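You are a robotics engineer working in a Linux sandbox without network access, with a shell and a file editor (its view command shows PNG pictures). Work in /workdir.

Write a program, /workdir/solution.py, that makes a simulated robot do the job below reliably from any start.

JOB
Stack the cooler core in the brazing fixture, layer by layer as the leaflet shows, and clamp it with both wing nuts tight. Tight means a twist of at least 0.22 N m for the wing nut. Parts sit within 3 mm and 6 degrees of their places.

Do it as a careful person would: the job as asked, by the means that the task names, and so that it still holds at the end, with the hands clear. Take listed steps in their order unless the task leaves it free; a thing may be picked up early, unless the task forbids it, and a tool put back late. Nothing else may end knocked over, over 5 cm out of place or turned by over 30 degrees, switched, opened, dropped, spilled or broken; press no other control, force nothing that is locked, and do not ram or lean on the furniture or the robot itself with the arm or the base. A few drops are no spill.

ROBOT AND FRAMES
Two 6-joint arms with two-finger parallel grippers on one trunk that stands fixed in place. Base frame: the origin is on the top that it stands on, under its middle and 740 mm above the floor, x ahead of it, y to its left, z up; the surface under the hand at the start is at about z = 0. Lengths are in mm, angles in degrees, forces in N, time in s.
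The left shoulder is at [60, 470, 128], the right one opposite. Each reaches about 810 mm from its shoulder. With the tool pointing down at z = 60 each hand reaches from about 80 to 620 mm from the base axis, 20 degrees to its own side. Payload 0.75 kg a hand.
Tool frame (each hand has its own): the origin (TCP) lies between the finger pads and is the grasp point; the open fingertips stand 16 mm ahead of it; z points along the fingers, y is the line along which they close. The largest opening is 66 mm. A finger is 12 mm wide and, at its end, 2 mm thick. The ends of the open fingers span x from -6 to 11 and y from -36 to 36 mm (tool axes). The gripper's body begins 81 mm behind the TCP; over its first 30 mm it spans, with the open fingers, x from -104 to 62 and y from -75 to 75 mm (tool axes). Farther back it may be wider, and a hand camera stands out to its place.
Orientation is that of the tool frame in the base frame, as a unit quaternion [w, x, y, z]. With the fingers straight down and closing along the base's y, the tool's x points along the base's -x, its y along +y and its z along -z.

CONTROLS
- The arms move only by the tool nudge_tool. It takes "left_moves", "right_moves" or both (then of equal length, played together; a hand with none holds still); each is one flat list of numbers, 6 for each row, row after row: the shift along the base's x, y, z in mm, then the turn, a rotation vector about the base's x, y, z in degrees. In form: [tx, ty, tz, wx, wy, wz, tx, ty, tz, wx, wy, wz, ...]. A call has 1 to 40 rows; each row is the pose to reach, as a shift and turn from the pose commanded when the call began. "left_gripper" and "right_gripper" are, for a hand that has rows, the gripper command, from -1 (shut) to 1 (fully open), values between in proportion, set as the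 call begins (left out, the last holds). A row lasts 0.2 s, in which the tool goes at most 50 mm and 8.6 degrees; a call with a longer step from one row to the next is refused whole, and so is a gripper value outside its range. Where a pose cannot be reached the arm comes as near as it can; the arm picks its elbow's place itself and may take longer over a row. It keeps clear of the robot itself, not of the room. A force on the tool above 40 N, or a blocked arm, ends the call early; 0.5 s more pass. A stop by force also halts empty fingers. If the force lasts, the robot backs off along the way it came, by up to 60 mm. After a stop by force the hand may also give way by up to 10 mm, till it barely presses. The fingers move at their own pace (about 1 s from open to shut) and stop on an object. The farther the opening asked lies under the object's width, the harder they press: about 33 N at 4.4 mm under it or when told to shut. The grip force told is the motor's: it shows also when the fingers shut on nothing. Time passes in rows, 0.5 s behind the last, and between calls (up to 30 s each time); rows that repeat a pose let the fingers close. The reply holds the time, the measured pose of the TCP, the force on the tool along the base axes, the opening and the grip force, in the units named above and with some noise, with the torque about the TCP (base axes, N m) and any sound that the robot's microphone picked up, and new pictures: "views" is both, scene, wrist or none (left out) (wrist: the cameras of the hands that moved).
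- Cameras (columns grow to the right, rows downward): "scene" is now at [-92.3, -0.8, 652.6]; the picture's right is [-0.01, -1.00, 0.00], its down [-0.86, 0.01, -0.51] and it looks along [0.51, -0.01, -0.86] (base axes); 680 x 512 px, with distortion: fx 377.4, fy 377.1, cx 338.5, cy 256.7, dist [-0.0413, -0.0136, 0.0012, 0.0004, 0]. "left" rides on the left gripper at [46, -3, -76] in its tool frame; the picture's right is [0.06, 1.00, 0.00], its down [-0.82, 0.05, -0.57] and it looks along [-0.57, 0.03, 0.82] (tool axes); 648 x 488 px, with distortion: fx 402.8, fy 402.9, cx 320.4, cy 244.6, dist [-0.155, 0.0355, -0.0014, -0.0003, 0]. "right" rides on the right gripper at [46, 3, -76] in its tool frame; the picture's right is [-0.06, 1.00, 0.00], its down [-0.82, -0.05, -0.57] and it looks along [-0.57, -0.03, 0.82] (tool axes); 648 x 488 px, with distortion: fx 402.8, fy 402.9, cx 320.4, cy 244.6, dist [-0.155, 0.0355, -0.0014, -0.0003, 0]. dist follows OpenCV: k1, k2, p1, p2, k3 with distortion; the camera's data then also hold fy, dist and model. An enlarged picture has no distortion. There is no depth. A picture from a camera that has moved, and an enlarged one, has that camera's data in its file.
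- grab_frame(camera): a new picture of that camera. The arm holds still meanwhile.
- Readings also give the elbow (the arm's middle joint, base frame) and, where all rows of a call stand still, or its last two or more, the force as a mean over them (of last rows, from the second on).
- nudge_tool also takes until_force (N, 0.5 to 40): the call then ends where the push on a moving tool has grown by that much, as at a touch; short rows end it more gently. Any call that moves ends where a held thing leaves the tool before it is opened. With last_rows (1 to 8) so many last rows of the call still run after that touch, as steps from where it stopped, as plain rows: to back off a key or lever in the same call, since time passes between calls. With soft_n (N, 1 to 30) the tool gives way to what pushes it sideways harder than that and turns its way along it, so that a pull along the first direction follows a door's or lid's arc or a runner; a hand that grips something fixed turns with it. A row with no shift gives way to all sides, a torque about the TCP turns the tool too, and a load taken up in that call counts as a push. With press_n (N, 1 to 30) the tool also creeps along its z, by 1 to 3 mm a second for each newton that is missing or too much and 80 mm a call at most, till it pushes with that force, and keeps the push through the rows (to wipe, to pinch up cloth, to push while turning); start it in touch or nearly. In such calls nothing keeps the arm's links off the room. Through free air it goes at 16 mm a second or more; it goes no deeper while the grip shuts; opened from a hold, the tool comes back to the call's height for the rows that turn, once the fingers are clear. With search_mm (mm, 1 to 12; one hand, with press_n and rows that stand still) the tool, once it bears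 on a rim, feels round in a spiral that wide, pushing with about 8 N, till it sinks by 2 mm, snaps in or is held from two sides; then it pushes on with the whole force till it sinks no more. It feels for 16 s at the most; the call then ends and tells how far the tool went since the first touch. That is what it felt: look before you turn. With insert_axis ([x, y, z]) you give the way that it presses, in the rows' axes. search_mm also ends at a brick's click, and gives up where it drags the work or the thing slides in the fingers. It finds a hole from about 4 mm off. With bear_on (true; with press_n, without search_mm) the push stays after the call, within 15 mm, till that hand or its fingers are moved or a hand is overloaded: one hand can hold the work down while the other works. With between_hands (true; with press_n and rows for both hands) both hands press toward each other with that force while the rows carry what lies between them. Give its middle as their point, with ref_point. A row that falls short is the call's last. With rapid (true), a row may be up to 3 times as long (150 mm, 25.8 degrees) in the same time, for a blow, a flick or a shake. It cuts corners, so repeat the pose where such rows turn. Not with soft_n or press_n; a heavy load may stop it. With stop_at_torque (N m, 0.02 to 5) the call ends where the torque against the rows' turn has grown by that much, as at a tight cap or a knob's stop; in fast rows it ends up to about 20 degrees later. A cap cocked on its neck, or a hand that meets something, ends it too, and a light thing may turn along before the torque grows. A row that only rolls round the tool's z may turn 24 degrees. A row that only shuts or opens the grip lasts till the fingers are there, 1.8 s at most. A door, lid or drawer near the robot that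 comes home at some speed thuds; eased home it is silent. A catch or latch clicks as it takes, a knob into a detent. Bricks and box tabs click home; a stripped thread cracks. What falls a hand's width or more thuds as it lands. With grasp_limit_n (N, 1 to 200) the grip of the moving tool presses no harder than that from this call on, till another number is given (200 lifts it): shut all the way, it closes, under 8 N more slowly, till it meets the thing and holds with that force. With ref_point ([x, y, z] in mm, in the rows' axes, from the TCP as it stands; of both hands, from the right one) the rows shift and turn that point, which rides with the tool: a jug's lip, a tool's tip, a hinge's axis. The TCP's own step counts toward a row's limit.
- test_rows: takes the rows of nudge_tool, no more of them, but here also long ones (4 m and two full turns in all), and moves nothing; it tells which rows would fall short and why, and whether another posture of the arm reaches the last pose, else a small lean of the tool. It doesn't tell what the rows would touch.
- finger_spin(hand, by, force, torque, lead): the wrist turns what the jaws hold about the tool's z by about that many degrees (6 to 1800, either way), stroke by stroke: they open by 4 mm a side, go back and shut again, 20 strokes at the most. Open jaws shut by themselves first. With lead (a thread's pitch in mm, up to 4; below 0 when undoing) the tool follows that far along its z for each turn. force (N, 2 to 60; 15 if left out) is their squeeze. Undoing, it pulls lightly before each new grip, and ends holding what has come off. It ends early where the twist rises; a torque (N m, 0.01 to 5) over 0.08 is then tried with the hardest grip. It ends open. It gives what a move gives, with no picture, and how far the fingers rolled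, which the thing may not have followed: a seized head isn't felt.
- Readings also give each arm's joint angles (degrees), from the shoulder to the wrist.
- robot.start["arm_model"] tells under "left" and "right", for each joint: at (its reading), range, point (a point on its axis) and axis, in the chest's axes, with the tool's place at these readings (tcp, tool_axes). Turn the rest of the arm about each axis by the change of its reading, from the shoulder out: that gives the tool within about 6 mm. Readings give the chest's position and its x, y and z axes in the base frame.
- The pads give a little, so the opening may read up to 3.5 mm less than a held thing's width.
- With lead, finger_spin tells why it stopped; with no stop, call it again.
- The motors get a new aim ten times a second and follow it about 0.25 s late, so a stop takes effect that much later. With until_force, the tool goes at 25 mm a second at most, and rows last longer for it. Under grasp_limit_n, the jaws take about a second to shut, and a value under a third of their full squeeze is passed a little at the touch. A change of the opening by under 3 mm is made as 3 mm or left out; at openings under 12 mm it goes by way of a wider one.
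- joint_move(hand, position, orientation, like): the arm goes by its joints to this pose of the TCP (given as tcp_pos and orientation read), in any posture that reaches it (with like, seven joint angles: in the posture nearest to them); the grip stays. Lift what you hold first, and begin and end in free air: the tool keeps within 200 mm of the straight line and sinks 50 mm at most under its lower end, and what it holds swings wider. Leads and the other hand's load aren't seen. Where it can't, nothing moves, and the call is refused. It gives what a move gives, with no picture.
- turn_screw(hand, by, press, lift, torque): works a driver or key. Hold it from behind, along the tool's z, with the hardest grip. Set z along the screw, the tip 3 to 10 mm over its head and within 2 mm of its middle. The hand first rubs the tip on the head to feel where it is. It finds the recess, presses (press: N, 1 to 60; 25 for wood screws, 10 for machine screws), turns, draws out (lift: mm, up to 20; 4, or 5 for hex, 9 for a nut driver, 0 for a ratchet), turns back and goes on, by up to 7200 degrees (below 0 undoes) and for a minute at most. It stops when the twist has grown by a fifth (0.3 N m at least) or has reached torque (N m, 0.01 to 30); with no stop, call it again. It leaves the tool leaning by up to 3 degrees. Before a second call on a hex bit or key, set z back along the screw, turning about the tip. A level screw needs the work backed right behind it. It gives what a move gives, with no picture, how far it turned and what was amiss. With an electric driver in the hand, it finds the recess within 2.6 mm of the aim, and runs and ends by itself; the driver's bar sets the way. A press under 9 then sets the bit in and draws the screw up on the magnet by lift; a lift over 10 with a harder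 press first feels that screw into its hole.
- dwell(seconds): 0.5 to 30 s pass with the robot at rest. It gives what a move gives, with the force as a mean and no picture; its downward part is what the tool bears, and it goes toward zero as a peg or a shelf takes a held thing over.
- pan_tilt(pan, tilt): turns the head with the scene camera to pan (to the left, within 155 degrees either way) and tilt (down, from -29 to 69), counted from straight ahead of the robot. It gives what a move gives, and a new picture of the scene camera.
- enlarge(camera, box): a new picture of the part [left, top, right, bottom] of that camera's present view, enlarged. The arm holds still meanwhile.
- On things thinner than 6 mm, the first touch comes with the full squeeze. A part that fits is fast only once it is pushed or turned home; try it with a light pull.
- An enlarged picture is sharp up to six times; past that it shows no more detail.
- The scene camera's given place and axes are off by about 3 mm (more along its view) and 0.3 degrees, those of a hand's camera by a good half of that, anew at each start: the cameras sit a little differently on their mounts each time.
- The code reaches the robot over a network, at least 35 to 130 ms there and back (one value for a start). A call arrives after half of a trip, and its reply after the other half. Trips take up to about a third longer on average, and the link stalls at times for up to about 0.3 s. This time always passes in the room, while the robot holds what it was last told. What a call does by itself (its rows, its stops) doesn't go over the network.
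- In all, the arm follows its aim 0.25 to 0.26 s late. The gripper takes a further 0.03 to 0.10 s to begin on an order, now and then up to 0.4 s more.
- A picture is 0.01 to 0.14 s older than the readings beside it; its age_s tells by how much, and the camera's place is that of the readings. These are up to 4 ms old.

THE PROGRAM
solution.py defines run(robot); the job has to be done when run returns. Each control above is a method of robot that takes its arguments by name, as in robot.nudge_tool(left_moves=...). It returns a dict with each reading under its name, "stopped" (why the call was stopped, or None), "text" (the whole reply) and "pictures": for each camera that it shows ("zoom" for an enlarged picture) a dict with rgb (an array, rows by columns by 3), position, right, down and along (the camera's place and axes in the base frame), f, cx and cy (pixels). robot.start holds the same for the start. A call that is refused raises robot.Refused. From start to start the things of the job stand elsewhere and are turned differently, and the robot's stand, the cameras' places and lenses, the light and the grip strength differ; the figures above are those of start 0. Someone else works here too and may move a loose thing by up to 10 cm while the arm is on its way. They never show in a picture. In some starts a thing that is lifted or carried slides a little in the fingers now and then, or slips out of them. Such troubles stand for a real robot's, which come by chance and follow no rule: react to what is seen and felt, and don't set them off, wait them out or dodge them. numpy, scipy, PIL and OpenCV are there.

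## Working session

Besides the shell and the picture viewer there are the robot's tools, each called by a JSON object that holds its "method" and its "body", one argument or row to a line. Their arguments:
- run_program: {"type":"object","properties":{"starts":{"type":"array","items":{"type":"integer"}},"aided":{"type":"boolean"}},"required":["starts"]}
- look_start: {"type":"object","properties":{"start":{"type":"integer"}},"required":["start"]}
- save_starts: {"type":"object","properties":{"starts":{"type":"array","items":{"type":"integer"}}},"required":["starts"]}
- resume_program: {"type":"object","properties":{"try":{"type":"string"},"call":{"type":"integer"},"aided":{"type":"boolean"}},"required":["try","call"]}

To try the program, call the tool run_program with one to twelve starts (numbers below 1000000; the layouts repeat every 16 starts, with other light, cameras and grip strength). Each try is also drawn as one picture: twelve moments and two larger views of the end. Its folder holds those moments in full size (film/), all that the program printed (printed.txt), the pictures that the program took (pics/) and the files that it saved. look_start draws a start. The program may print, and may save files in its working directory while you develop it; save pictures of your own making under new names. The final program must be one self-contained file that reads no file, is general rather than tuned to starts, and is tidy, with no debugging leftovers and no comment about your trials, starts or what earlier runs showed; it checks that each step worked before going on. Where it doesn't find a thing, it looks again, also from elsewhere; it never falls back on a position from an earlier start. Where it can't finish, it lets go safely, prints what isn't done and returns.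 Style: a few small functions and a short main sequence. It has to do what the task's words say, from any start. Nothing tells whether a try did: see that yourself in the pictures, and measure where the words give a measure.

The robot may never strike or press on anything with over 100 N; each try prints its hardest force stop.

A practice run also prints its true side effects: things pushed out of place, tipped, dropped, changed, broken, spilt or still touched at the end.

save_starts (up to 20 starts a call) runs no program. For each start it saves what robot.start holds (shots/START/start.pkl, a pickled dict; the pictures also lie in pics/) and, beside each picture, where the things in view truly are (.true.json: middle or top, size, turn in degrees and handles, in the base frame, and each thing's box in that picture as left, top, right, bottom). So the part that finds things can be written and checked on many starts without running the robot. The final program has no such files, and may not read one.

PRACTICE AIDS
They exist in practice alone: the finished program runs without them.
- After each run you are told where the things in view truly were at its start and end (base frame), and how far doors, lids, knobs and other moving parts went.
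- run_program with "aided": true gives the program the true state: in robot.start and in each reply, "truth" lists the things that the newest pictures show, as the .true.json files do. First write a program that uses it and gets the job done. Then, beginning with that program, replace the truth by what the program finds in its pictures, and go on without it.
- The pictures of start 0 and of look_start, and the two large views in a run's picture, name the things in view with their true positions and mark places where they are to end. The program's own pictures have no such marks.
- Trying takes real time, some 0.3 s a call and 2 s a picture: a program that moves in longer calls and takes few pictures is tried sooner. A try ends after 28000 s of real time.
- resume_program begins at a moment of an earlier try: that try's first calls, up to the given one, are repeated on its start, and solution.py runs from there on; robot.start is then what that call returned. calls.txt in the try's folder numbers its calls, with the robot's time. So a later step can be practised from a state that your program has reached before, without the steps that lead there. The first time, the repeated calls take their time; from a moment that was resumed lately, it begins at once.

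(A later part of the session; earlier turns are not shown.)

```bash
cd /workdir; wc -l src/*; cat src/10_geometry.py src/20_shapes.py src/30_vision.py
```

```text
   90 src/10_geometry.py
  140 src/20_shapes.py
  221 src/30_vision.py
  227 src/40_survey.py
   97 src/45_hunt.py
  314 src/50_arm.py
  208 src/60_bench.py
  282 src/70_handling.py
   73 src/80_nuts.py
   67 src/90_main.py
 1719 total
"""Stacks the cooler core in the brazing fixture and clamps it with the two wing nuts.

Things are found by fitting their edges in the pictures. The head camera maps the table; the hand
cameras tie each arm's joint readings to that map. Lengths are in mm, angles in degrees.
"""
from collections import namedtuple
from copy import copy
from itertools import product, takewhile

import cv2
import numpy as np
from scipy.optimize import minimize
from scipy.spatial import ConvexHull
from scipy.spatial.transform import Rotation


class Trouble(Exception):
    """A step did not work out."""


# ---------------------------------------------------------------- poses

def frame(shift=(0, 0, 0), turn=(0, 0, 0)):
    """A 4 x 4 pose from a shift and a rotation vector."""
    pose = np.eye(4)
    pose[:3, :3] = cv2.Rodrigues(np.radians(np.asarray(turn, float)))[0]
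    pose[:3, 3] = shift
    return pose


def flat(x=0, y=0, z=0, yaw=0):
    return frame((x, y, z), (0, 0, yaw))


def moved(pose, step):
    """The pose after a shift and turn along its own axes."""
    return pose @ frame(step[:3], step[3:6])


def inverse(pose):
    back = np.eye(4)
    back[:3, :3] = pose[:3, :3].T
    back[:3, 3] = -pose[:3, :3].T @ pose[:3, 3]
    return back


def apply(pose, points):
    return np.asarray(points) @ pose[:3, :3].T + pose[:3, 3]


def turn_of(matrix):
    return Rotation.from_matrix(matrix[:3, :3]).as_rotvec(degrees=True)


def yaw_of(pose):
    return np.degrees(np.arctan2(pose[1, 0], pose[0, 0]))


def step_between(start, end):
    """The shift and turn, along the start's own axes, that leads to the end."""
    change = inverse(start) @ end
    return np.r_[change[:3, 3], turn_of(change)]


def row_between(start, end):
    """The shift and turn, along the base's axes, that leads from start to end."""
    return np.r_[end[:3, 3] - start[:3, 3], turn_of(end[:3, :3] @ start[:3, :3].T)]


def from_axes(axes, position):
    pose = frame(position)
    pose[:3, :3] = Rotation.from_matrix(np.transpose(axes)).as_matrix()
    return pose


def spread(*sigmas):
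    return np.diag(np.square(np.hstack(sigmas).astype(float)))


def raised(pose, height):
    return frame((0, 0, height)) @ pose


def lies_flat(pose):
    return pose[..., 2, 2] > np.cos(np.radians(1.5))


def first(entry):
    return entry[0]


# ---------------------------------------------------------------- the things of the job

class Shape:
    """Convex bodies, and the rims of holes in them, in a thing's own frame."""

    def __init__(self, *bodies, rims=()):
        self.bodies, self.planes, edges = bodies, [], []
        for points in bodies:
            hull = ConvexHull(points)
            faces = hull.equations
            self.planes.append(np.unique(faces.round(5), axis=0))
            for i, k in np.ndindex(hull.neighbors.shape):
                j = hull.neighbors[i, k]
                if i < j and faces[i, :3] @ faces[j, :3] < 0.9999:
                    edges.append((*points[np.delete(hull.simplices[i], k)], faces[i], faces[j]))
        for rim in rims:
            top = np.array([0, 0, 1, -rim[0, 2]])
            edges += [(a, b, top, -top) for a, b in zip(rim, np.roll(rim, 1, axis=0))]
        self.starts, self.ends, self.left, self.right = map(np.array, zip(*edges))
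        self.sharp = (self.left[:, :3] * self.right[:, :3]).sum(1) < 0.7
        self.lengths = np.linalg.norm(self.ends - self.starts, axis=1)
        self.points = np.vstack(bodies)
        self.middles = np.array([(body.min(0) + body.max(0)) / 2 for body in bodies])
        self.radii = np.array([np.linalg.norm(np.ptp(body, axis=0)) / 2 for body in bodies])

    def shown(self, eyes):
        """Which edges show to an eye (x, y, z, 1), or to each of several."""
        return self.bordering(eyes) | ((eyes @ self.left.T > 0) & self.sharp)

    def bordering(self, eyes):
        return (eyes @ self.left.T > 0) ^ (eyes @ self.right.T > 0)

    def along_edges(self, edges, step):
        """Evenly spaced points on some of the edges, with their directions and their edges."""
        total = np.cumsum(self.lengths[edges])
        at = np.arange(step / 2, self.lengths[edges].sum(), step)
        number = np.searchsorted(total, at)
        edge = edges[number]
        along = (self.ends - self.starts)[edge] / self.lengths[edge, None]
        return self.ends[edge] + along * (at - total[number])[:, None], along, edge

    def outline(self, eye, step):
        return self.along_edges(np.flatnonzero(self.shown(np.r_[eye, 1])), step)[:2]

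    def hides(self, eye, points):
        """Which of the points lie behind the shape, seen from the eye."""
        rays = points - eye
        lengths = np.linalg.norm(rays, axis=1)
        offsets = self.middles - eye
        near = (offsets ** 2).sum(1) - (rays / lengths[:, None] @ offsets.T) ** 2 < self.radii ** 2
        hidden = np.zeros(len(points), bool)
        for planes, mine in zip(self.planes, near.T):
            if mine.any():
                slope = rays[mine] @ planes[:, :3].T + 1e-9
                cut = -(planes @ np.r_[eye, 1] + 0.2) / slope
                enter = np.where(slope < 0, cut, 0).max(1)
                leave = np.where(slope > 0, cut, 9).min(1)
                hidden[mine] |= (enter < leave) & (enter < 1 - 0.5 / lengths[mine])
        return hidden


def block(length, width, height):
    return np.array(list(product((-length / 2, length / 2), (-width / 2, width / 2), (0, height))))


def circle(x, y, z, radius):
    angles = np.linspace(0, 2 * np.pi, 16, endpoint=False)
    return np.c_[x + radius * np.cos(angles), y + radius * np.sin(angles), np.full(16, z)]


def post(x, y, *rings):
    """A round body through rings of (height, radius)."""
    return np.vstack([circle(x, y, z, radius) for z, radius in rings])


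STUD_X, STUD_TOP, PIN_TOP, BASE_TOP, RACK_TOP = 84.75, 93.4, 62.7, 12.0, 12.0
SIZES = {
    'fixture': (220, 100, BASE_TOP), 'thick plate': (160, 54, 5), 'thin sheet': (160, 54, 1.5),
    'wide fin': (139, 54, 10), 'narrow fin': (160, 33, 10), 'short bar': (10, 54, 10),
    'long bar': (160, 10, 10), 'graphite block': (160, 54, 10), 'pressure bar': (200, 28, 10),
    'wing nut': (17, 40, 20),
}
GRIPS = {  # the fingertips' height above the underside, and the squeeze and the weight in N
    'thick plate': (-2, 200, 1.15), 'thin sheet': (-3, 12, 0.35), 'wide fin': (1.5, 12, 0.3),
    'narrow fin': (3, 12, 0.2), 'short bar': (1.5, 25, 0.15), 'long bar': (4.5, 200, 0.4),
    'graphite block': (1.5, 25, 1.5), 'pressure bar': (1.5, 200, 4.3), 'wing nut': (4, 200, 0.2),
}
ON_RACK = ('thick plate', 'thin sheet')
CRESTS = {'wide fin': (0, 30), 'narrow fin': (1, 8)}  # the axis across them, and their number
WING = [(6.2, 2.9), (12.5, 2.9), (20, 13.1), (18.6, 19.2), (12.4, 19.2), (6.2, 10.6)]
SHAPES = {kind: Shape(block(*size)) for kind, size in SIZES.items()} | {
    'fixture': Shape(
        block(*SIZES['fixture']),
        *[post(x, y, (BASE_TOP, 4), (PIN_TOP - 5, 4), (PIN_TOP, 2.1))
          for x, y in product((-52, 52), (-31.75, 31.75))],
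        *[post(x, 0, (BASE_TOP, 4), (STUD_TOP - 1.5, 4), (STUD_TOP, 2.9)) for x in (-STUD_X, STUD_X)]),
    'wide fin': Shape(block(133.6, 54, 10)),
    'narrow fin': Shape(block(160, 28.4, 10)),
    'short bar': Shape(block(9.6, 53.6, 9.6) + (0, 0, 0.2)),
    'long bar': Shape(block(159.5, 9.5, 9.5) + (0, 0, 0.25)),
    'pressure bar': Shape(block(*SIZES['pressure bar']), rims=[circle(x, 0, 10, 4.8) for x in (-STUD_X, STUD_X)]),
    'wing nut': Shape(
        post(0, 0, (0, 9.3), (10.6, 7.6)),
        *[np.array([(x, side * y, z) for y, z in WING for x in (-1.9, 1.9)]) for side in (-1, 1)],
        rims=[circle(0, 0, 10.6, 4.45)]),
}
TIP = np.array([4.1, 0, 15.6])
FINGER = np.array([(-1.05, 0, 15.6), (-21.2, 5.65, -41), (-1.05, 0.1, 15.6), (-21.2, 29.5, -41),
                   (9.25, 0, 15.6), (19.5, 5.65, -41), (9.25, 0.1, 15.6), (19.6, 29.5, -41)])
KNUCKLE = np.array(list(product((-24, 29), (5.6, 45), (-42, -62))))
HAND_CAMERA = np.array(list(product((34, 62), (-15, 15), (-68, -81))))
HAND_RAIL = np.array(list(product((-29, 29), (-70, 70), (-66, -130))))
HAND_BODY = np.array(list(product((-104, 62), (-75, 75), (-81, -160))))


def on_jaws(points, gap):
    """A finger's points, which count from its inner face, for both jaws in the tool's frame."""
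    return [(points + (0, gap / 2, 0)) * (1, side, 1) for side in (-1, 1)]


class Thing:
    """A thing of the job. Its frame lies in the middle of its underside, and the jaws close along its y."""

    def __init__(self, kind, pose):
        self.kind, self.pose = kind, pose
        self.sure, self.astray, self.stacked, self.home = kind not in ON_RACK, False, False, pose

    @property
    def shape(self):
        return SHAPES[self.kind]

    @property
    def size(self):
        return SIZES[self.kind]

    @property
    def weight(self):
        return GRIPS[self.kind][2]


# ---------------------------------------------------------------- fitting edges in pictures

def grown(image, by):
    return cv2.dilate(image, cv2.getStructuringElement(cv2.MORPH_ELLIPSE, (2 * by + 1,) * 2))


def softened(maps, tolerance):
    """Maps that also answer up to some pixels beside what they show."""
    return np.stack([cv2.GaussianBlur(grown(m, int(tolerance / 2)), (0, 0), tolerance / 2) for m in maps])


class View:
    """One picture with its lens and the camera's pose as the robot tells it."""

    def __init__(self, picture):
        self.image = cv2.GaussianBlur(picture['rgb'].astype(np.float32), (0, 0), 0.6)
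        self.size = np.array(self.image.shape[1::-1])
        self.focal = np.array([picture['f'], picture.get('fy', picture['f'])])
        self.centre = np.array([picture['cx'], picture['cy']])
        self.lens = picture.get('dist', [0] * 5)
        self.pose = from_axes([picture['right'], picture['down'], picture['along']], picture['position'])
        self.open = np.ones(self.image.shape[:2], np.uint8)
        rows = self.image[::4]
        self.grain = np.median(np.linalg.norm(rows[:, 2:] - rows[:, :-2], axis=2) / (rows[:, 1:-1].mean(2) + 25))

    def pixels(self, points):
        """Where points of the camera's frame show."""
        x, y = np.moveaxis(np.clip(points[..., :2] / np.maximum(points[..., 2:], 1), -1.4, 1.4), -1, 0)
        k1, k2, p1, p2, _ = self.lens
        r2 = x * x + y * y
        gain = 1 + k1 * r2 + k2 * r2 * r2 + 2 * p1 * y + 2 * p2 * x
        return np.stack([x * gain + p2 * r2, y * gain + p1 * r2], -1) * self.focal + self.centre

    def margin(self, pixels):
        return np.minimum(pixels, self.size - 1 - pixels).min(-1)

    def sees(self, pixels):
        seen = self.margin(pixels) > 4
        seen[seen] = self.open[tuple(pixels[seen].round().astype(int).T[::-1])] > 0
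        return seen

    def colours(self, pixels):
        return cv2.remap(self.image, pixels.astype(np.float32), None, cv2.INTER_LINEAR,
                         borderMode=cv2.BORDER_REPLICATE)

    def cover(self, points, rim):
        """Marks the image of a convex body, and a rim round it, as hidden."""
        ahead = points[points[:, 2] > 5]
        if len(ahead) > 2:
            hull = cv2.convexHull(self.pixels(ahead).round().astype(np.int32))
            cv2.fillConvexPoly(self.open, hull, 0)
            cv2.polylines(self.open, [hull], True, 0, 2 * rim)

    def edge_maps(self):
        """How much of an edge each pixel shows, for eight directions across it."""
        tone = np.log(self.image + 25)
        gx, gy = cv2.Sobel(tone, -1, 1, 0, scale=1 / 8), cv2.Sobel(tone, -1, 0, 1, scale=1 / 8)
        xx, xy, yy = [cv2.GaussianBlur((a * b).sum(2), (0, 0), 0.8) for a, b in ((gx, gx), (gx, gy), (gy, gy))]
        maps = []
        for angle in np.arange(8) * np.pi / 8:
            c, s = float(np.cos(angle)), float(np.sin(angle))
            across = c * c * xx + 2 * c * s * xy + s * s * yy
            strength = np.sqrt(np.maximum(4 * across - 3 * (xx + yy), 0))
            maps.append(np.clip((strength - 0.012) / 0.05, 0, 1) * self.open)
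        return maps

    def nearest_edges(self, pixels, normals, reach):
        """Along each normal: how far off the likeliest edge lies, and how clear it is."""
        steps = np.arange(-reach - 1, reach + 1.01, 0.5)
        lines = pixels[:, None] + steps[:, None] * normals[:, None]
        aside = normals[:, None, ::-1] * (1, -1)
        profile = sum(self.colours(lines + offset * aside) for offset in (-2, 0, 2)) / 3
        slope = np.linalg.norm(profile[:, 2:] - profile[:, :-2], axis=2) / (profile.mean((1, 2))[:, None] + 25)
        before, at, after, steps = slope[:, :-2], slope[:, 1:-1], slope[:, 2:], steps[2:-2]
        merit = ((at >= before) & (at > after)) * np.minimum(at, 0.12) * np.exp(-1.4 * (steps / reach) ** 2)
        best = np.arange(len(pixels)), merit.argmax(1)
        before, at, after = before[best], at[best], after[best]
        fine = 0.25 * np.clip((before - after) / np.minimum(before - 2 * at + after, -1e-6), -1, 1)
        return steps[best[1]] + fine, np.clip((at - min(self.grain, 0.04)) / 0.04, 0, 1) * (merit[best] > 0)


def expected_edges(view, scene, x, spacing):
    """The edge points that a scene should show: pixels, normals, derivatives by x, and whose they are.

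    scene(x) lists (shape, pose in the camera's frame, weight); a weight of 0 only hides the others.
    """
    items = scene(x)
    own, owner, tangents = [], [], []
    for k, (shape, pose, weight) in enumerate(items):
        if weight:
            eye = inverse(pose)[:3, 3]
            points, along = shape.outline(eye, spacing / weight * max(np.linalg.norm(eye), 90) / view.focal[0])
            own.append(points)
            owner.append(np.full(len(points), k))
            tangents.append(along @ pose[:3, :3].T)
    own, owner, tangents = np.vstack(own), np.concatenate(owner), np.vstack(tangents)

    def in_camera(items):
        poses = np.array([pose for _, pose, _ in items])[owner]
        return np.einsum('nij,nj->ni', poses[:, :3, :3], own) + poses[:, :3, 3]

    points = in_camera(items)
    seen = view.sees(view.pixels(points)) & (points[:, 2] > 20)
    for shape, pose, _ in items:
        back = inverse(pose)
        seen[seen] = ~shape.hides(back[:3, 3], apply(back, points[seen]))
    own, owner, points = own[seen], owner[seen], points[seen]
    pixels = view.pixels(points)
    normals = (view.pixels(points + 0.1 * tangents[seen]) - pixels)[:, ::-1] * (-1, 1)
    normals /= np.linalg.norm(normals, axis=1, keepdims=True) + 1e-9
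    slopes = np.stack([(view.pixels(in_camera(scene(x + step))) - pixels) / 0.01 for step in np.eye(len(x)) / 100], -1)
    return pixels, normals, slopes, owner


def search(view, scene, prior, tolerances=(12, 8, 5, 3, 2)):
    """A rough fit from afar: many guesses at x, the best of which breed while the tolerance shrinks."""
    size = len(prior)
    pixels, normals, slopes, _ = expected_edges(view, scene, np.zeros(size), 8)
    if len(pixels) < 10:
        return np.zeros(size)
    random = np.random.default_rng(0)
    some = random.permutation(len(pixels))[:300]
    pixels, normals, slopes = pixels[some], normals[some], slopes[some]
    direction = np.round(np.arctan2(normals[:, 1], normals[:, 0]) / np.pi * 8).astype(int) % 8
    stiffness, effect = np.linalg.inv(prior), np.einsum('nij,nik->jk', slopes, slopes) / len(slopes)
    guesses = random.normal(size=(4000, size)) @ np.linalg.cholesky(prior).T * 1.3
    sharp = view.edge_maps()
    for tolerance in tolerances:
        maps = softened(sharp, tolerance)
        jitter = np.linalg.cholesky(np.linalg.inv(effect * size / tolerance ** 2 + 4 * stiffness))
        for _ in range(2):
            shifts = (guesses @ slopes.reshape(-1, size).T).reshape(len(guesses), -1, 2)
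            at = np.clip(pixels + shifts + 0.5, 0, view.size - 1).astype(int)
            merit = maps[direction, at[..., 1], at[..., 0]].mean(1) - 0.003 * (guesses @ stiffness * guesses).sum(1)
            best = guesses[np.argsort(-merit)[:80]]
            guesses = np.vstack([best, np.repeat(best, 20, 0) + random.normal(size=(1600, size)) @ jitter.T])
    return best[0]


class Fit:
    """The x, drawn toward 0 by its prior covariance, that lays scenes on the edges of their views."""

    def __init__(self, shots, prior, guess=None, reaches=(5, 3, 3)):
        self.x = np.zeros(len(prior)) if guess is None else guess
        stiffness = np.linalg.inv(prior)
        for reach in reaches:
            rows = [self.measure(view, scene, reach) for view, scene in shots]
            slopes, offsets, clear, self.owner = (np.concatenate(part) for part in zip(*rows))
            step = np.zeros(len(prior))
            for _ in range(6):
                weights = clear / (1 + ((offsets - slopes @ step) / (0.3 * reach)) ** 2) ** 2 / 4
                information = slopes.T @ (slopes * weights[:, None]) + stiffness
                step = np.linalg.solve(information, slopes.T @ (weights * offsets) - stiffness @ self.x)
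            self.x = self.x + step
        self.covariance = np.linalg.inv(information)
        self.matched, self.slopes = clear * (np.abs(offsets - slopes @ step) < 0.6 * reach), slopes

    def measure(self, view, scene, reach):
        pixels, normals, slopes, owner = expected_edges(view, scene, self.x, 7)
        offsets, clear = view.nearest_edges(pixels, normals, reach) if len(pixels) else (owner, owner)
        return np.einsum('ni,nij->nj', normals, slopes), offsets, clear, owner

    def quality(self, item=None):
        """The share of the expected edges that were found, of all items or of one."""
        mine = self.matched if item is None else self.matched[self.owner == item]
        return mine.sum() / max(len(mine), 12)

    def support(self, unknowns):
        """The least share that was found of the edges that tell one of these unknowns."""
        telling = self.slopes[:, unknowns] ** 2
        return (self.matched @ telling / (telling.sum(0) + 1)).min()


def crest_match(view, kind, pose, doubt):
    """Shifts a fin in its plane till its crests cover the bright stripes that show. Gives how well, and the pose."""
    (axis, count), size = CRESTS[kind], SIZES[kind]
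    order, cell = [axis, 1 - axis, 2], size[axis] / (count + 0.5) / 12
    comb = np.zeros((12 * count - 11, round(size[1 - axis] / cell)), np.float32)
    comb[::12] = 1
    across, along = ((np.arange(length + 80) - (length + 79) / 2) * cell for length in comb.shape)
    points = np.stack(np.broadcast_arrays(across[:, None], along, size[2]), -1)[..., order]
    pixels = view.pixels(apply(inverse(view.pose) @ pose, points))
    tone, seen = np.log(view.colours(pixels).mean(2) + 25), view.sees(pixels)
    stripes = cv2.dilate(tone - (np.roll(tone, 6, 0) + np.roll(tone, -6, 0)) / 2, np.ones((3, 1))) * seen
    usual = np.maximum(cv2.dilate(cv2.blur(cv2.dilate(stripes, np.ones((13, 1))), (15, 25)), np.ones((25, 25))), 0.1)
    merit = cv2.matchTemplate(np.float32((np.clip(stripes / usual, 0, 1) - 0.35) * seen), comb, cv2.TM_CCORR)
    merit /= 0.65 * max((seen[40:-40, 40:-40] * comb).sum(), comb.sum() / 4)
    shifts = (np.indices(merit.shape).reshape(2, -1).T[:, order[:2]] - 40) * cell
    merit = merit.ravel() - 0.002 * (shifts ** 2 / np.diag(doubt)[:2]).sum(1)
    return merit.max(), pose @ flat(*shifts[merit.argmax()])


def locate_fin(view, fin, doubt):
    """Corrects a fin's pose in its plane by its crests, whose edges are too alike to fit. Tells whether it shows."""
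    merit, pose = max((crest_match(view, fin.kind, fin.pose @ flat(yaw=yaw), doubt)
                       for yaw in np.arange(-10, 10.1, 0.5) if yaw ** 2 <= 4 * doubt[5, 5]), key=first)
    if merit > 0.35:
        fin.pose = pose
    return merit > 0.35


def locate(view, thing, doubt, screens=(), must_tell=(0, 1), guesses=None):
    """Corrects a thing's pose, or the best of several guesses at it, by a view.

    Gives the doubt that is left, or None if the thing doesn't show there.
    """
    if thing.kind in CRESTS and (lies_flat(thing.pose) or not thing.astray):
        return doubt if locate_fin(view, thing, doubt) else None
    back = inverse(view.pose)
    screens = [(other.shape, back @ other.pose, 0) for other in screens if other is not thing]

    def fitted(pose):
        def scene(x):
            return [(thing.shape, back @ moved(pose, x), 1), *screens]
        return Fit([(view, scene)], doubt, search(view, scene, doubt)), pose
    fit, pose = max(map(fitted, guesses or [thing.pose]), key=lambda entry: entry[0].quality())
    if fit.quality() < 0.45 or fit.support(must_tell) < 0.25:
        return None
    thing.pose = moved(pose, fit.x)
    return fit.covariance
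```

```bash
cd /workdir; cat src/40_survey.py src/45_hunt.py
```

```text
# ---------------------------------------------------------------- the table as the head camera sees it

MAP_CORNER, MAP_SIZE, MAP_HEIGHT = np.array([-80, -600]), (800, 1240), 5.0
WANTED = {'fixture': 1, 'graphite block': 1, 'thick plate': 2, 'thin sheet': 2, 'wide fin': 2, 'pressure bar': 1,
          'narrow fin': 1, 'long bar': 2, 'short bar': 4, 'wing nut': 2}
ROBOT = [(0, 0, [(25, 50), (700, 30)]), *[(60, y, [(10, 108), (75, 70), (250, 58)]) for y in (-470, 470)]]


def cells(points):
    """Indices into a map, which has one cell to the square mm."""
    return tuple(np.clip(points[..., :2] - MAP_CORNER + 0.5, 0, np.subtract(MAP_SIZE, 1)).astype(int).T)


def paint(image, points, value, corner=MAP_CORNER):
    hull = cv2.convexHull(((points[:, 1::-1] - corner[::-1]) * 16).round().astype(np.int32))
    cv2.fillConvexPoly(image, hull, value, cv2.LINE_8, 4)


class TopView:
    """The head camera's pictures laid flat on the table, with where they differ from its bare top."""

    def __init__(self, views):
        self.views, self.eye = views, views[0].pose[:3, 3]
        layers = np.array([self.laid_flat(view) for view in views])
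        best = np.take_along_axis(layers, layers[..., 3:].argmax(0)[None], 0)[0]
        seen, self.light = best[..., 3] > 0, best[..., :3].mean(2)
        tint = cv2.GaussianBlur(best[..., :3] / (3 * self.light[..., None] + 3), (0, 0), 0.7)
        bare = np.median(tint[seen], axis=0)
        for _ in range(2):
            plain = seen & (np.abs(tint - bare).sum(2) < 0.05)
            bare = self.smooth(tint * plain[..., None]) / self.smooth(plain)[..., None]
        self.filled = np.where(seen, np.clip((np.abs(tint - bare).sum(2) - 0.035) / 0.04, 0, 1), 1).astype(np.float32)
        self.light /= self.smooth(self.light * plain) / self.smooth(plain)
        wide = cv2.distanceTransform((self.filled > 0.3).astype(np.uint8), cv2.DIST_L2, 5) > 66
        bulky = cv2.distanceTransform(1 - wide.astype(np.uint8), cv2.DIST_L2, 5) < 70
        self.filled[bulky] *= 0.4
        self.unknown = self.filled.copy()

    @staticmethod
    def laid_flat(view):
        plane = inverse(view.pose) @ frame((*MAP_CORNER, MAP_HEIGHT))
        lens = np.c_[np.r_[np.diag(view.focal), [[0, 0]]], np.r_[view.centre, 1]]
        margin = view.margin(np.indices(view.size).T).astype(np.float32)
        return cv2.warpPerspective(np.dstack([view.image, margin]), lens @ plane[:3, [1, 0, 3]], MAP_SIZE[::-1],
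                                   flags=cv2.INTER_LINEAR | cv2.WARP_INVERSE_MAP)

    @staticmethod
    def smooth(image):
        small = cv2.resize(image.astype(np.float32), None, fx=0.05, fy=0.05, interpolation=cv2.INTER_AREA)
        return cv2.resize(cv2.GaussianBlur(small, (0, 0), 3), MAP_SIZE[::-1]) + 1e-6

    def silhouette(self, kind, pose):
        """A thing's image in the map: the window that it lies in, and the masks of all of it and of its top."""
        def image(points):
            rays = apply(pose, points) - self.eye
            return self.eye + rays * (MAP_HEIGHT - self.eye[2]) / rays[:, 2:]
        points = image(SHAPES[kind].points)
        low, high = np.array(cells(points.min(0) - 10)), np.array(cells(points.max(0) + 10)) + 1
        whole, top = np.zeros((2, *(high - low)), np.uint8)
        for body in SHAPES[kind].bodies:
            paint(whole, image(body), 1, MAP_CORNER + low)
            paint(top, image(body[body[:, 2] > 0.4 * body[:, 2].max()]), 1, MAP_CORNER + low)
        return np.s_[low[0]:high[0], low[1]:high[1]], whole, top

    def likeness(self, kind, pose, filled=None):
        """Near 1 where a thing of that kind fills its image and has bare table round it."""
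        window, whole, top = self.silhouette(kind, pose)
        filled = (self.unknown if filled is None else filled)[window]
        inside = min(cv2.mean(filled, part)[0] for part in (top, top & grown(1 - top, 4)))
        return inside - cv2.mean(filled, grown(whole, 6) - grown(whole, 1))[0]

    def merit(self, kind, pose):
        """The likeness, less a fine for a wrong tone: the graphite is darker than the table, the plates lighter."""
        window, _, top = self.silhouette(kind, pose)
        lighter = np.median(self.light[window][top > 0]) - 0.95
        wrong = lighter if kind == 'graphite block' else -lighter if kind in ON_RACK else 0
        return self.likeness(kind, pose) - np.clip(wrong, 0, 0.3)

    def explain(self, thing):
        window, whole, _ = self.silhouette(thing.kind, thing.pose)
        self.unknown[window][grown(whole, 3) > 0] = 0

    def proposals(self, kind):
        """The places (x, y, yaw) where a box of that kind's size fits best."""
        length, width = np.array(SIZES[kind][:2]) // 4 * 2 + 1
        small = cv2.resize(self.unknown, None, fx=0.5, fy=0.5, interpolation=cv2.INTER_AREA)
        found, rise = [], (RACK_TOP * (kind in ON_RACK) + SIZES[kind][2] / 2 - MAP_HEIGHT) / self.eye[2]
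        for yaw in range(0, 180, 5):
            turn = cv2.getRotationMatrix2D(np.divide(small.shape[::-1], 2), -yaw, 1)
            turn[:, 2] += 370 - np.divide(small.shape[::-1], 2)
            turned = cv2.warpAffine(small, turn, (740, 740), borderValue=1)
            box, near, far = (cv2.boxFilter(turned, -1, (int(width + rim), int(length + rim)), normalize=False)
                              for rim in (0, 2, 10))
            merit = box / (length * width) - (far - near) / (8 * (length + width + 12))
            for i, j in np.argwhere((merit > 0.3) & (merit == cv2.dilate(merit, np.ones((9, 9))))):
                place = 2 * (cv2.invertAffineTransform(turn) @ (j, i, 1))[::-1] + MAP_CORNER + 0.5
                found.append((merit[i, j], *(place + (self.eye[:2] - place) * rise), yaw))
        best = []
        for _, *place in sorted(found, reverse=True):
            inside = np.abs(place[:2] - MAP_CORNER - np.divide(MAP_SIZE, 2)) < np.divide(MAP_SIZE, 2) - 30
            if len(best) < 14 and inside.all() and all(np.hypot(*np.subtract(place, other)[:2]) > 25 for other in best):
                best.append(place)
        return best

    def settle(self, kind, place):
        """The pose near a place at which a thing of that kind fits its image best."""
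        def pose(x):
            return flat(x[0], x[1], RACK_TOP * (kind in ON_RACK), x[2])

        def unlike(x):
            return -self.likeness(kind, pose(x), self.filled)
        if kind == 'wing nut':
            place = min((np.add(place, (*shift, turn)) for shift in product((-6, 0, 6), repeat=2)
                         for turn in range(0, 180, 20)), key=unlike)
        simplex = np.vstack([np.zeros(3), np.diag([4, 4, 300 / max(SIZES[kind])])]) + place
        options = {'initial_simplex': simplex, 'xatol': 0.3, 'fatol': 0.01}
        return pose(minimize(unlike, place, method='Nelder-Mead', options=options).x)

    def tallest_unknown(self):
        """For each place, how tall something unexplained may stand there and still fit the picture."""
        there = cv2.morphologyEx((self.unknown > 0.3).astype(np.uint8), cv2.MORPH_OPEN, np.ones((7, 7)))
        solid, heights = there, there * np.float32(15)
        for height in range(15, 200, 10):
            scale = (self.eye[2] - MAP_HEIGHT) / (self.eye[2] - height)
            stretch = np.c_[np.eye(2) * scale, (self.eye[:2] - MAP_CORNER)[::-1] * (1 - scale)]
            solid = solid & cv2.warpAffine(there, stretch, MAP_SIZE[::-1], borderValue=1,
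                                           flags=cv2.INTER_NEAREST | cv2.WARP_INVERSE_MAP)
            heights += solid * np.float32(10)
        heights[:45 - MAP_CORNER[0]] = 0
        for x, y, rings in ROBOT:
            paint(heights, circle(x, y, 0, rings[0][1] + 15), 0)
        return heights


def missing(things):
    """The kinds of which there are too few, each as often as it lacks."""
    return [kind for kind, count in WANTED.items() for _ in range(count - sum(t.kind == kind for t in things))]


def take_stock(top, things):
    """Keeps the things that still lie where they did, and finds those that are missing."""
    things = [t for t in things if t.stacked or t.astray or t.kind == 'fixture' or top.likeness(t.kind, t.pose) > 0.6]
    for thing in things:
        top.explain(thing)
    for group in (SIZES.keys() - {'short bar', 'wing nut'}, {'short bar', 'wing nut'}):
        found = [Thing(kind, top.settle(kind, place))
                 for kind in sorted(group & set(missing(things))) for place in top.proposals(kind)]
        while found := [t for t in found if t.kind in missing(things) and top.merit(t.kind, t.pose) > 0.45]:
            best = max(found, key=lambda t: top.merit(t.kind, t.pose))
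            found.remove(best)
            if top.merit(best.kind, best.pose) + sharpen(top.views, best) > 1.25:
                things.append(best)
                top.explain(best)
    return things


def head_shots(views, things, poses):
    """The views that show one of the things, each with its scene; poses(x) gives the map's and the things'."""
    def scene(view):
        def items(x):
            world, places = poses(x)
            back = inverse(view.pose) @ world
            return [(thing.shape, back @ place, 1) for thing, place in zip(things, places)]
        return items
    middles = np.array([thing.pose[:3, 3] for thing in things])
    return [(view, scene(view)) for view in views
            if view.margin(view.pixels(apply(inverse(view.pose), middles))).max() > -40]


def sharpen(views, thing):
    """Shifts and turns a thing on its support till its edges fit; gives the share of them that was found."""
    def pose(x):
        return thing.pose @ flat(x[0], x[1], 0, x[2])
    shots = head_shots(views, [thing], lambda x: (np.eye(4), [pose(x)]))
    if not shots:
        return 0
    fit = Fit(shots, spread(2, 2, 3), reaches=(3, 2, 2))
    thing.pose = pose(fit.x)
    return fit.quality()


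class Head:
    """The scene camera. It keeps one aim, so that all its pictures share one error."""

    TILES = [(left, top, left + 240, top + 181) for top in (108, 282) for left in (10, 220, 430)]

    def __init__(self, robot):
        self.robot, self.correction = robot, np.eye(4)
        self.whole = View(robot.pan_tilt(pan=0, tilt=58)['pictures']['scene'])

    def enlarged(self, box):
        view = View(self.robot.enlarge(camera='scene', box=[int(edge) for edge in box])['pictures']['zoom'])
        view.pose = self.correction @ view.pose
        return view

    def picture(self):
        view = View(self.robot.grab_frame(camera='scene')['pictures']['scene'])
        view.pose = self.correction @ view.pose
        return view

    def tiles(self):
        return [self.enlarged(box) for box in self.TILES]

    def close_up(self, points):
        pixels = self.whole.pixels(apply(inverse(self.correction @ self.whole.pose), points))
        half = self.whole.size * max((np.ptp(pixels, axis=0) / self.whole.size).max() + 0.02, 1 / 6) / 2
        middle = np.clip((pixels.min(0) + pixels.max(0)) / 2, half, self.whole.size - half)
        return self.enlarged([*(middle - half), *(middle + half)])

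    def level(self, views, things):
        """Corrects the camera's height and lean, and the views', so that the big things have their known sizes."""
        things = [thing for thing in things if 'fin' not in thing.kind and thing.size[0] > 100]
        eye = views[0].pose[:3, 3]

        def poses(x):
            error = frame(eye) @ frame((0, 0, x[0]), (x[1], x[2], 0)) @ frame(-eye)
            places = []
            for thing, (dx, dy, dz, turn) in zip(things, x[3:].reshape(-1, 4)):
                seen, ray = apply(error, thing.pose[:3, 3]), error[:3, :3] @ (thing.pose[:3, 3] - eye)
                middle = seen + ray * (thing.pose[2, 3] + dz - seen[2]) / ray[2]
                places.append(flat(*(middle + (dx, dy, 0)), yaw_of(thing.pose) + turn))
            return inverse(error), places
        prior = spread(6, 0.4, 0.4, *[(2, 2, 3 if thing.kind in ON_RACK else 0.1, 2) for thing in things])
        self.correction = inverse(poses(Fit(head_shots(views, things, poses), prior).x)[0])
        for view in views:
            view.pose = self.correction @ view.pose


# ---------------------------------------------------------------- finding a thing that lies anyhow

ASTRAY = spread(3, 3, 3, 2, 2, 3)


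def changes(view, before):
    """Clues to a thing: a view with maps of its new edges, by direction, and a last one of where it has changed."""
    change = np.log(view.image + 25) - np.log(before.image + 25)
    change = cv2.blur(np.abs(change - np.median(change, axis=(0, 1))).mean(2), (3, 3))
    edges = [np.maximum(new - grown(old, 1), 0) for new, old in zip(view.edge_maps(), before.edge_maps())]
    return view, edges + [np.where(before.open, np.clip(change / 0.08 - 0.4, 0, 1), np.float32(0.3))]


def features(view, thing):
    """Clues to a thing: a view with maps of its edges, by direction, and a last one of where stripes show a fin."""
    edges = view.edge_maps()
    stripes = cv2.morphologyEx(np.max(edges, axis=0), cv2.MORPH_CLOSE, np.ones((7, 7)))
    return view, edges + [cv2.morphologyEx(stripes, cv2.MORPH_OPEN, np.ones((11, 11))) * (thing.kind in CRESTS)]


def looked_up(view, maps, which, pixels):
    at = np.clip(pixels + 0.5, 0, view.size - 1).astype(int)
    return maps[which, at[..., 1], at[..., 0]] * (view.margin(pixels) > 0)


def placed(poses, points):
    return np.swapaxes(poses[:, :3, :3] @ points.T + poses[:, :3, 3:], 1, 2)


def agreement(thing, poses, view, maps):
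    """For many poses of a thing at once: how well a view's clues show its edges, and its area with a border."""
    shape, poses = thing.shape, inverse(view.pose) @ poses
    points, along, edge = shape.along_edges(np.arange(len(shape.starts)), shape.lengths.sum() / 90)
    starts, scale = view.pixels(placed(poses, points)), view.focal[0] / poses[:, 2, 3:]
    runs = view.pixels(placed(poses, points + along)) - starts
    eyes = np.c_[-np.einsum('nji,nj->ni', poses[:, :3, :3], poses[:, :3, 3]), np.ones(len(poses))]
    lengths = np.linalg.norm(runs, axis=2) + 1e-9
    shown, border = (lengths / scale * mask[:, edge] for mask in (shape.shown(eyes), shape.bordering(eyes)))
    across = np.round(np.arctan2(runs[..., 0], -runs[..., 1]) / np.pi * 8).astype(int) % 8
    edges = looked_up(view, maps, across, starts) - 0.1 * (view.margin(starts) > 0)
    out = runs[..., ::-1] * (1, -1) * (3 * scale / lengths)[..., None]
    out *= np.sign((out * (starts - starts.mean(1, keepdims=True))).sum(2, keepdims=True))
    area = looked_up(view, maps, 8, starts - out) - 0.7 * looked_up(view, maps, 8, starts + out)
    return (edges * shown).sum(1) / (0.5 * shown.sum(1) + 28) + 0.6 * (area * border).sum(1) / (border.sum(1) + 5)


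def plausibility(thing, poses, ground):
    """For many poses of a thing at once: a fine for sinking into the ground, and a prize for lying flat on it."""
    inner = np.maximum(np.subtract(thing.size, 8), 0)
    underside = placed(poses, lattice(block(*inner[:2], 0), (20, 20, 99))[::2])
    gaps = underside[..., 2] - ground[cells(underside)]
    sunk = np.clip(-gaps, 0, 10).mean(1) + np.maximum(-placed(poses, thing.shape.points)[..., 2].min(1), 0)
    hovering = np.minimum(np.abs(np.percentile(gaps, 15, axis=1)), np.abs(poses[:, 2, 3] - RACK_TOP) + 1)
    return lies_flat(poses) * (0.3 - 0.04 * np.minimum(hovering, 8)) - 0.05 * sunk


def motions(shifts, turns):
    poses = np.tile(np.eye(4), (len(shifts), 1, 1))
    poses[:, :3, :3], poses[:, :3, 3] = turns.as_matrix(), shifts
    return poses


def first_guesses(thing, evidence, ground, around, reach, random, count=24000):
    """Poses of a thing's middle near a point, mostly where the pictures have changed; every other one lies flat."""
    places = random.normal(around[:2], reach, (8 * count, 2))
    places = np.c_[places, ground[cells(places)] + thing.size[2] / 2 + 60 * random.random(len(places)) ** 4]
    odds = 0.02 + sum(looked_up(view, maps, 8, view.pixels(apply(inverse(view.pose), places))) for view, maps in evidence)
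    turns = np.c_[random.uniform(0, 360, count), random.laplace(0, 20, (count, 2)) * (np.arange(count) % 2)[:, None]]
    return motions(random.choice(places, count, p=odds / odds.sum()), Rotation.from_euler('ZYX', turns, degrees=True))


def hunt(thing, evidence, ground, around, reach):
    """The pose near a point that agrees best with the clues of several views; many guesses improve side by side."""
    random, middle, poses = np.random.default_rng(), frame((0, 0, -thing.size[2] / 2)), None
    radii = np.sqrt(np.sum(np.square(thing.size)) - np.square(thing.size)) / 2

    def merits(poses):
        return (sum(agreement(thing, poses @ middle, *clues) for clues in soft) + plausibility(thing, poses @ middle, ground)
                - 0.03 * ((poses[:, :2, 3] - around[:2]) ** 2).sum(1) / reach ** 2)
    for tolerance, count in ((8, 200), (5, 75), (3, 30), (1.5, 10), (0.8, 3)):
        soft = [(view, softened(maps, tolerance * view.focal[0] / np.linalg.norm(view.pose[:3, 3] - around)))
                for view, maps in evidence]
        poses = first_guesses(thing, soft, ground, around, reach, random) if poses is None else poses
        poses = poses[np.argsort(-np.hstack([merits(part) for part in np.array_split(poses, 6)]))]
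        poses = np.vstack([poses[lies_flat(poses)][:count], poses[~lies_flat(poses)][:count]])
        for _ in range(5):
            brood = np.repeat(poses, 1200 // count, 0)
            steps = random.normal(size=(len(brood), 6)) * tolerance * 0.6 * random.lognormal(0, 0.7, (len(brood), 1))
            steps[::1200 // count], steps[lies_flat(brood), 3:5] = 0, 0
            brood = brood @ motions(steps[:, :3], Rotation.from_rotvec(steps[:, 3:] / radii))
            poses = brood[merits(brood).reshape(len(poses), -1).argmax(1) + np.arange(0, len(brood), 1200 // count)]
    best = poses[merits(poses).argmax()]
    alike = [frame(turn=turn) for turn in Rotation.create_group('O').as_rotvec(degrees=True)]
    alike = [best @ turn for turn in alike if np.allclose(np.abs(turn[:3, :3]) @ thing.size, thing.size)]
    return (best if thing.kind == 'wing nut' else max(alike, key=lambda pose: pose[2, 2])) @ middle
```

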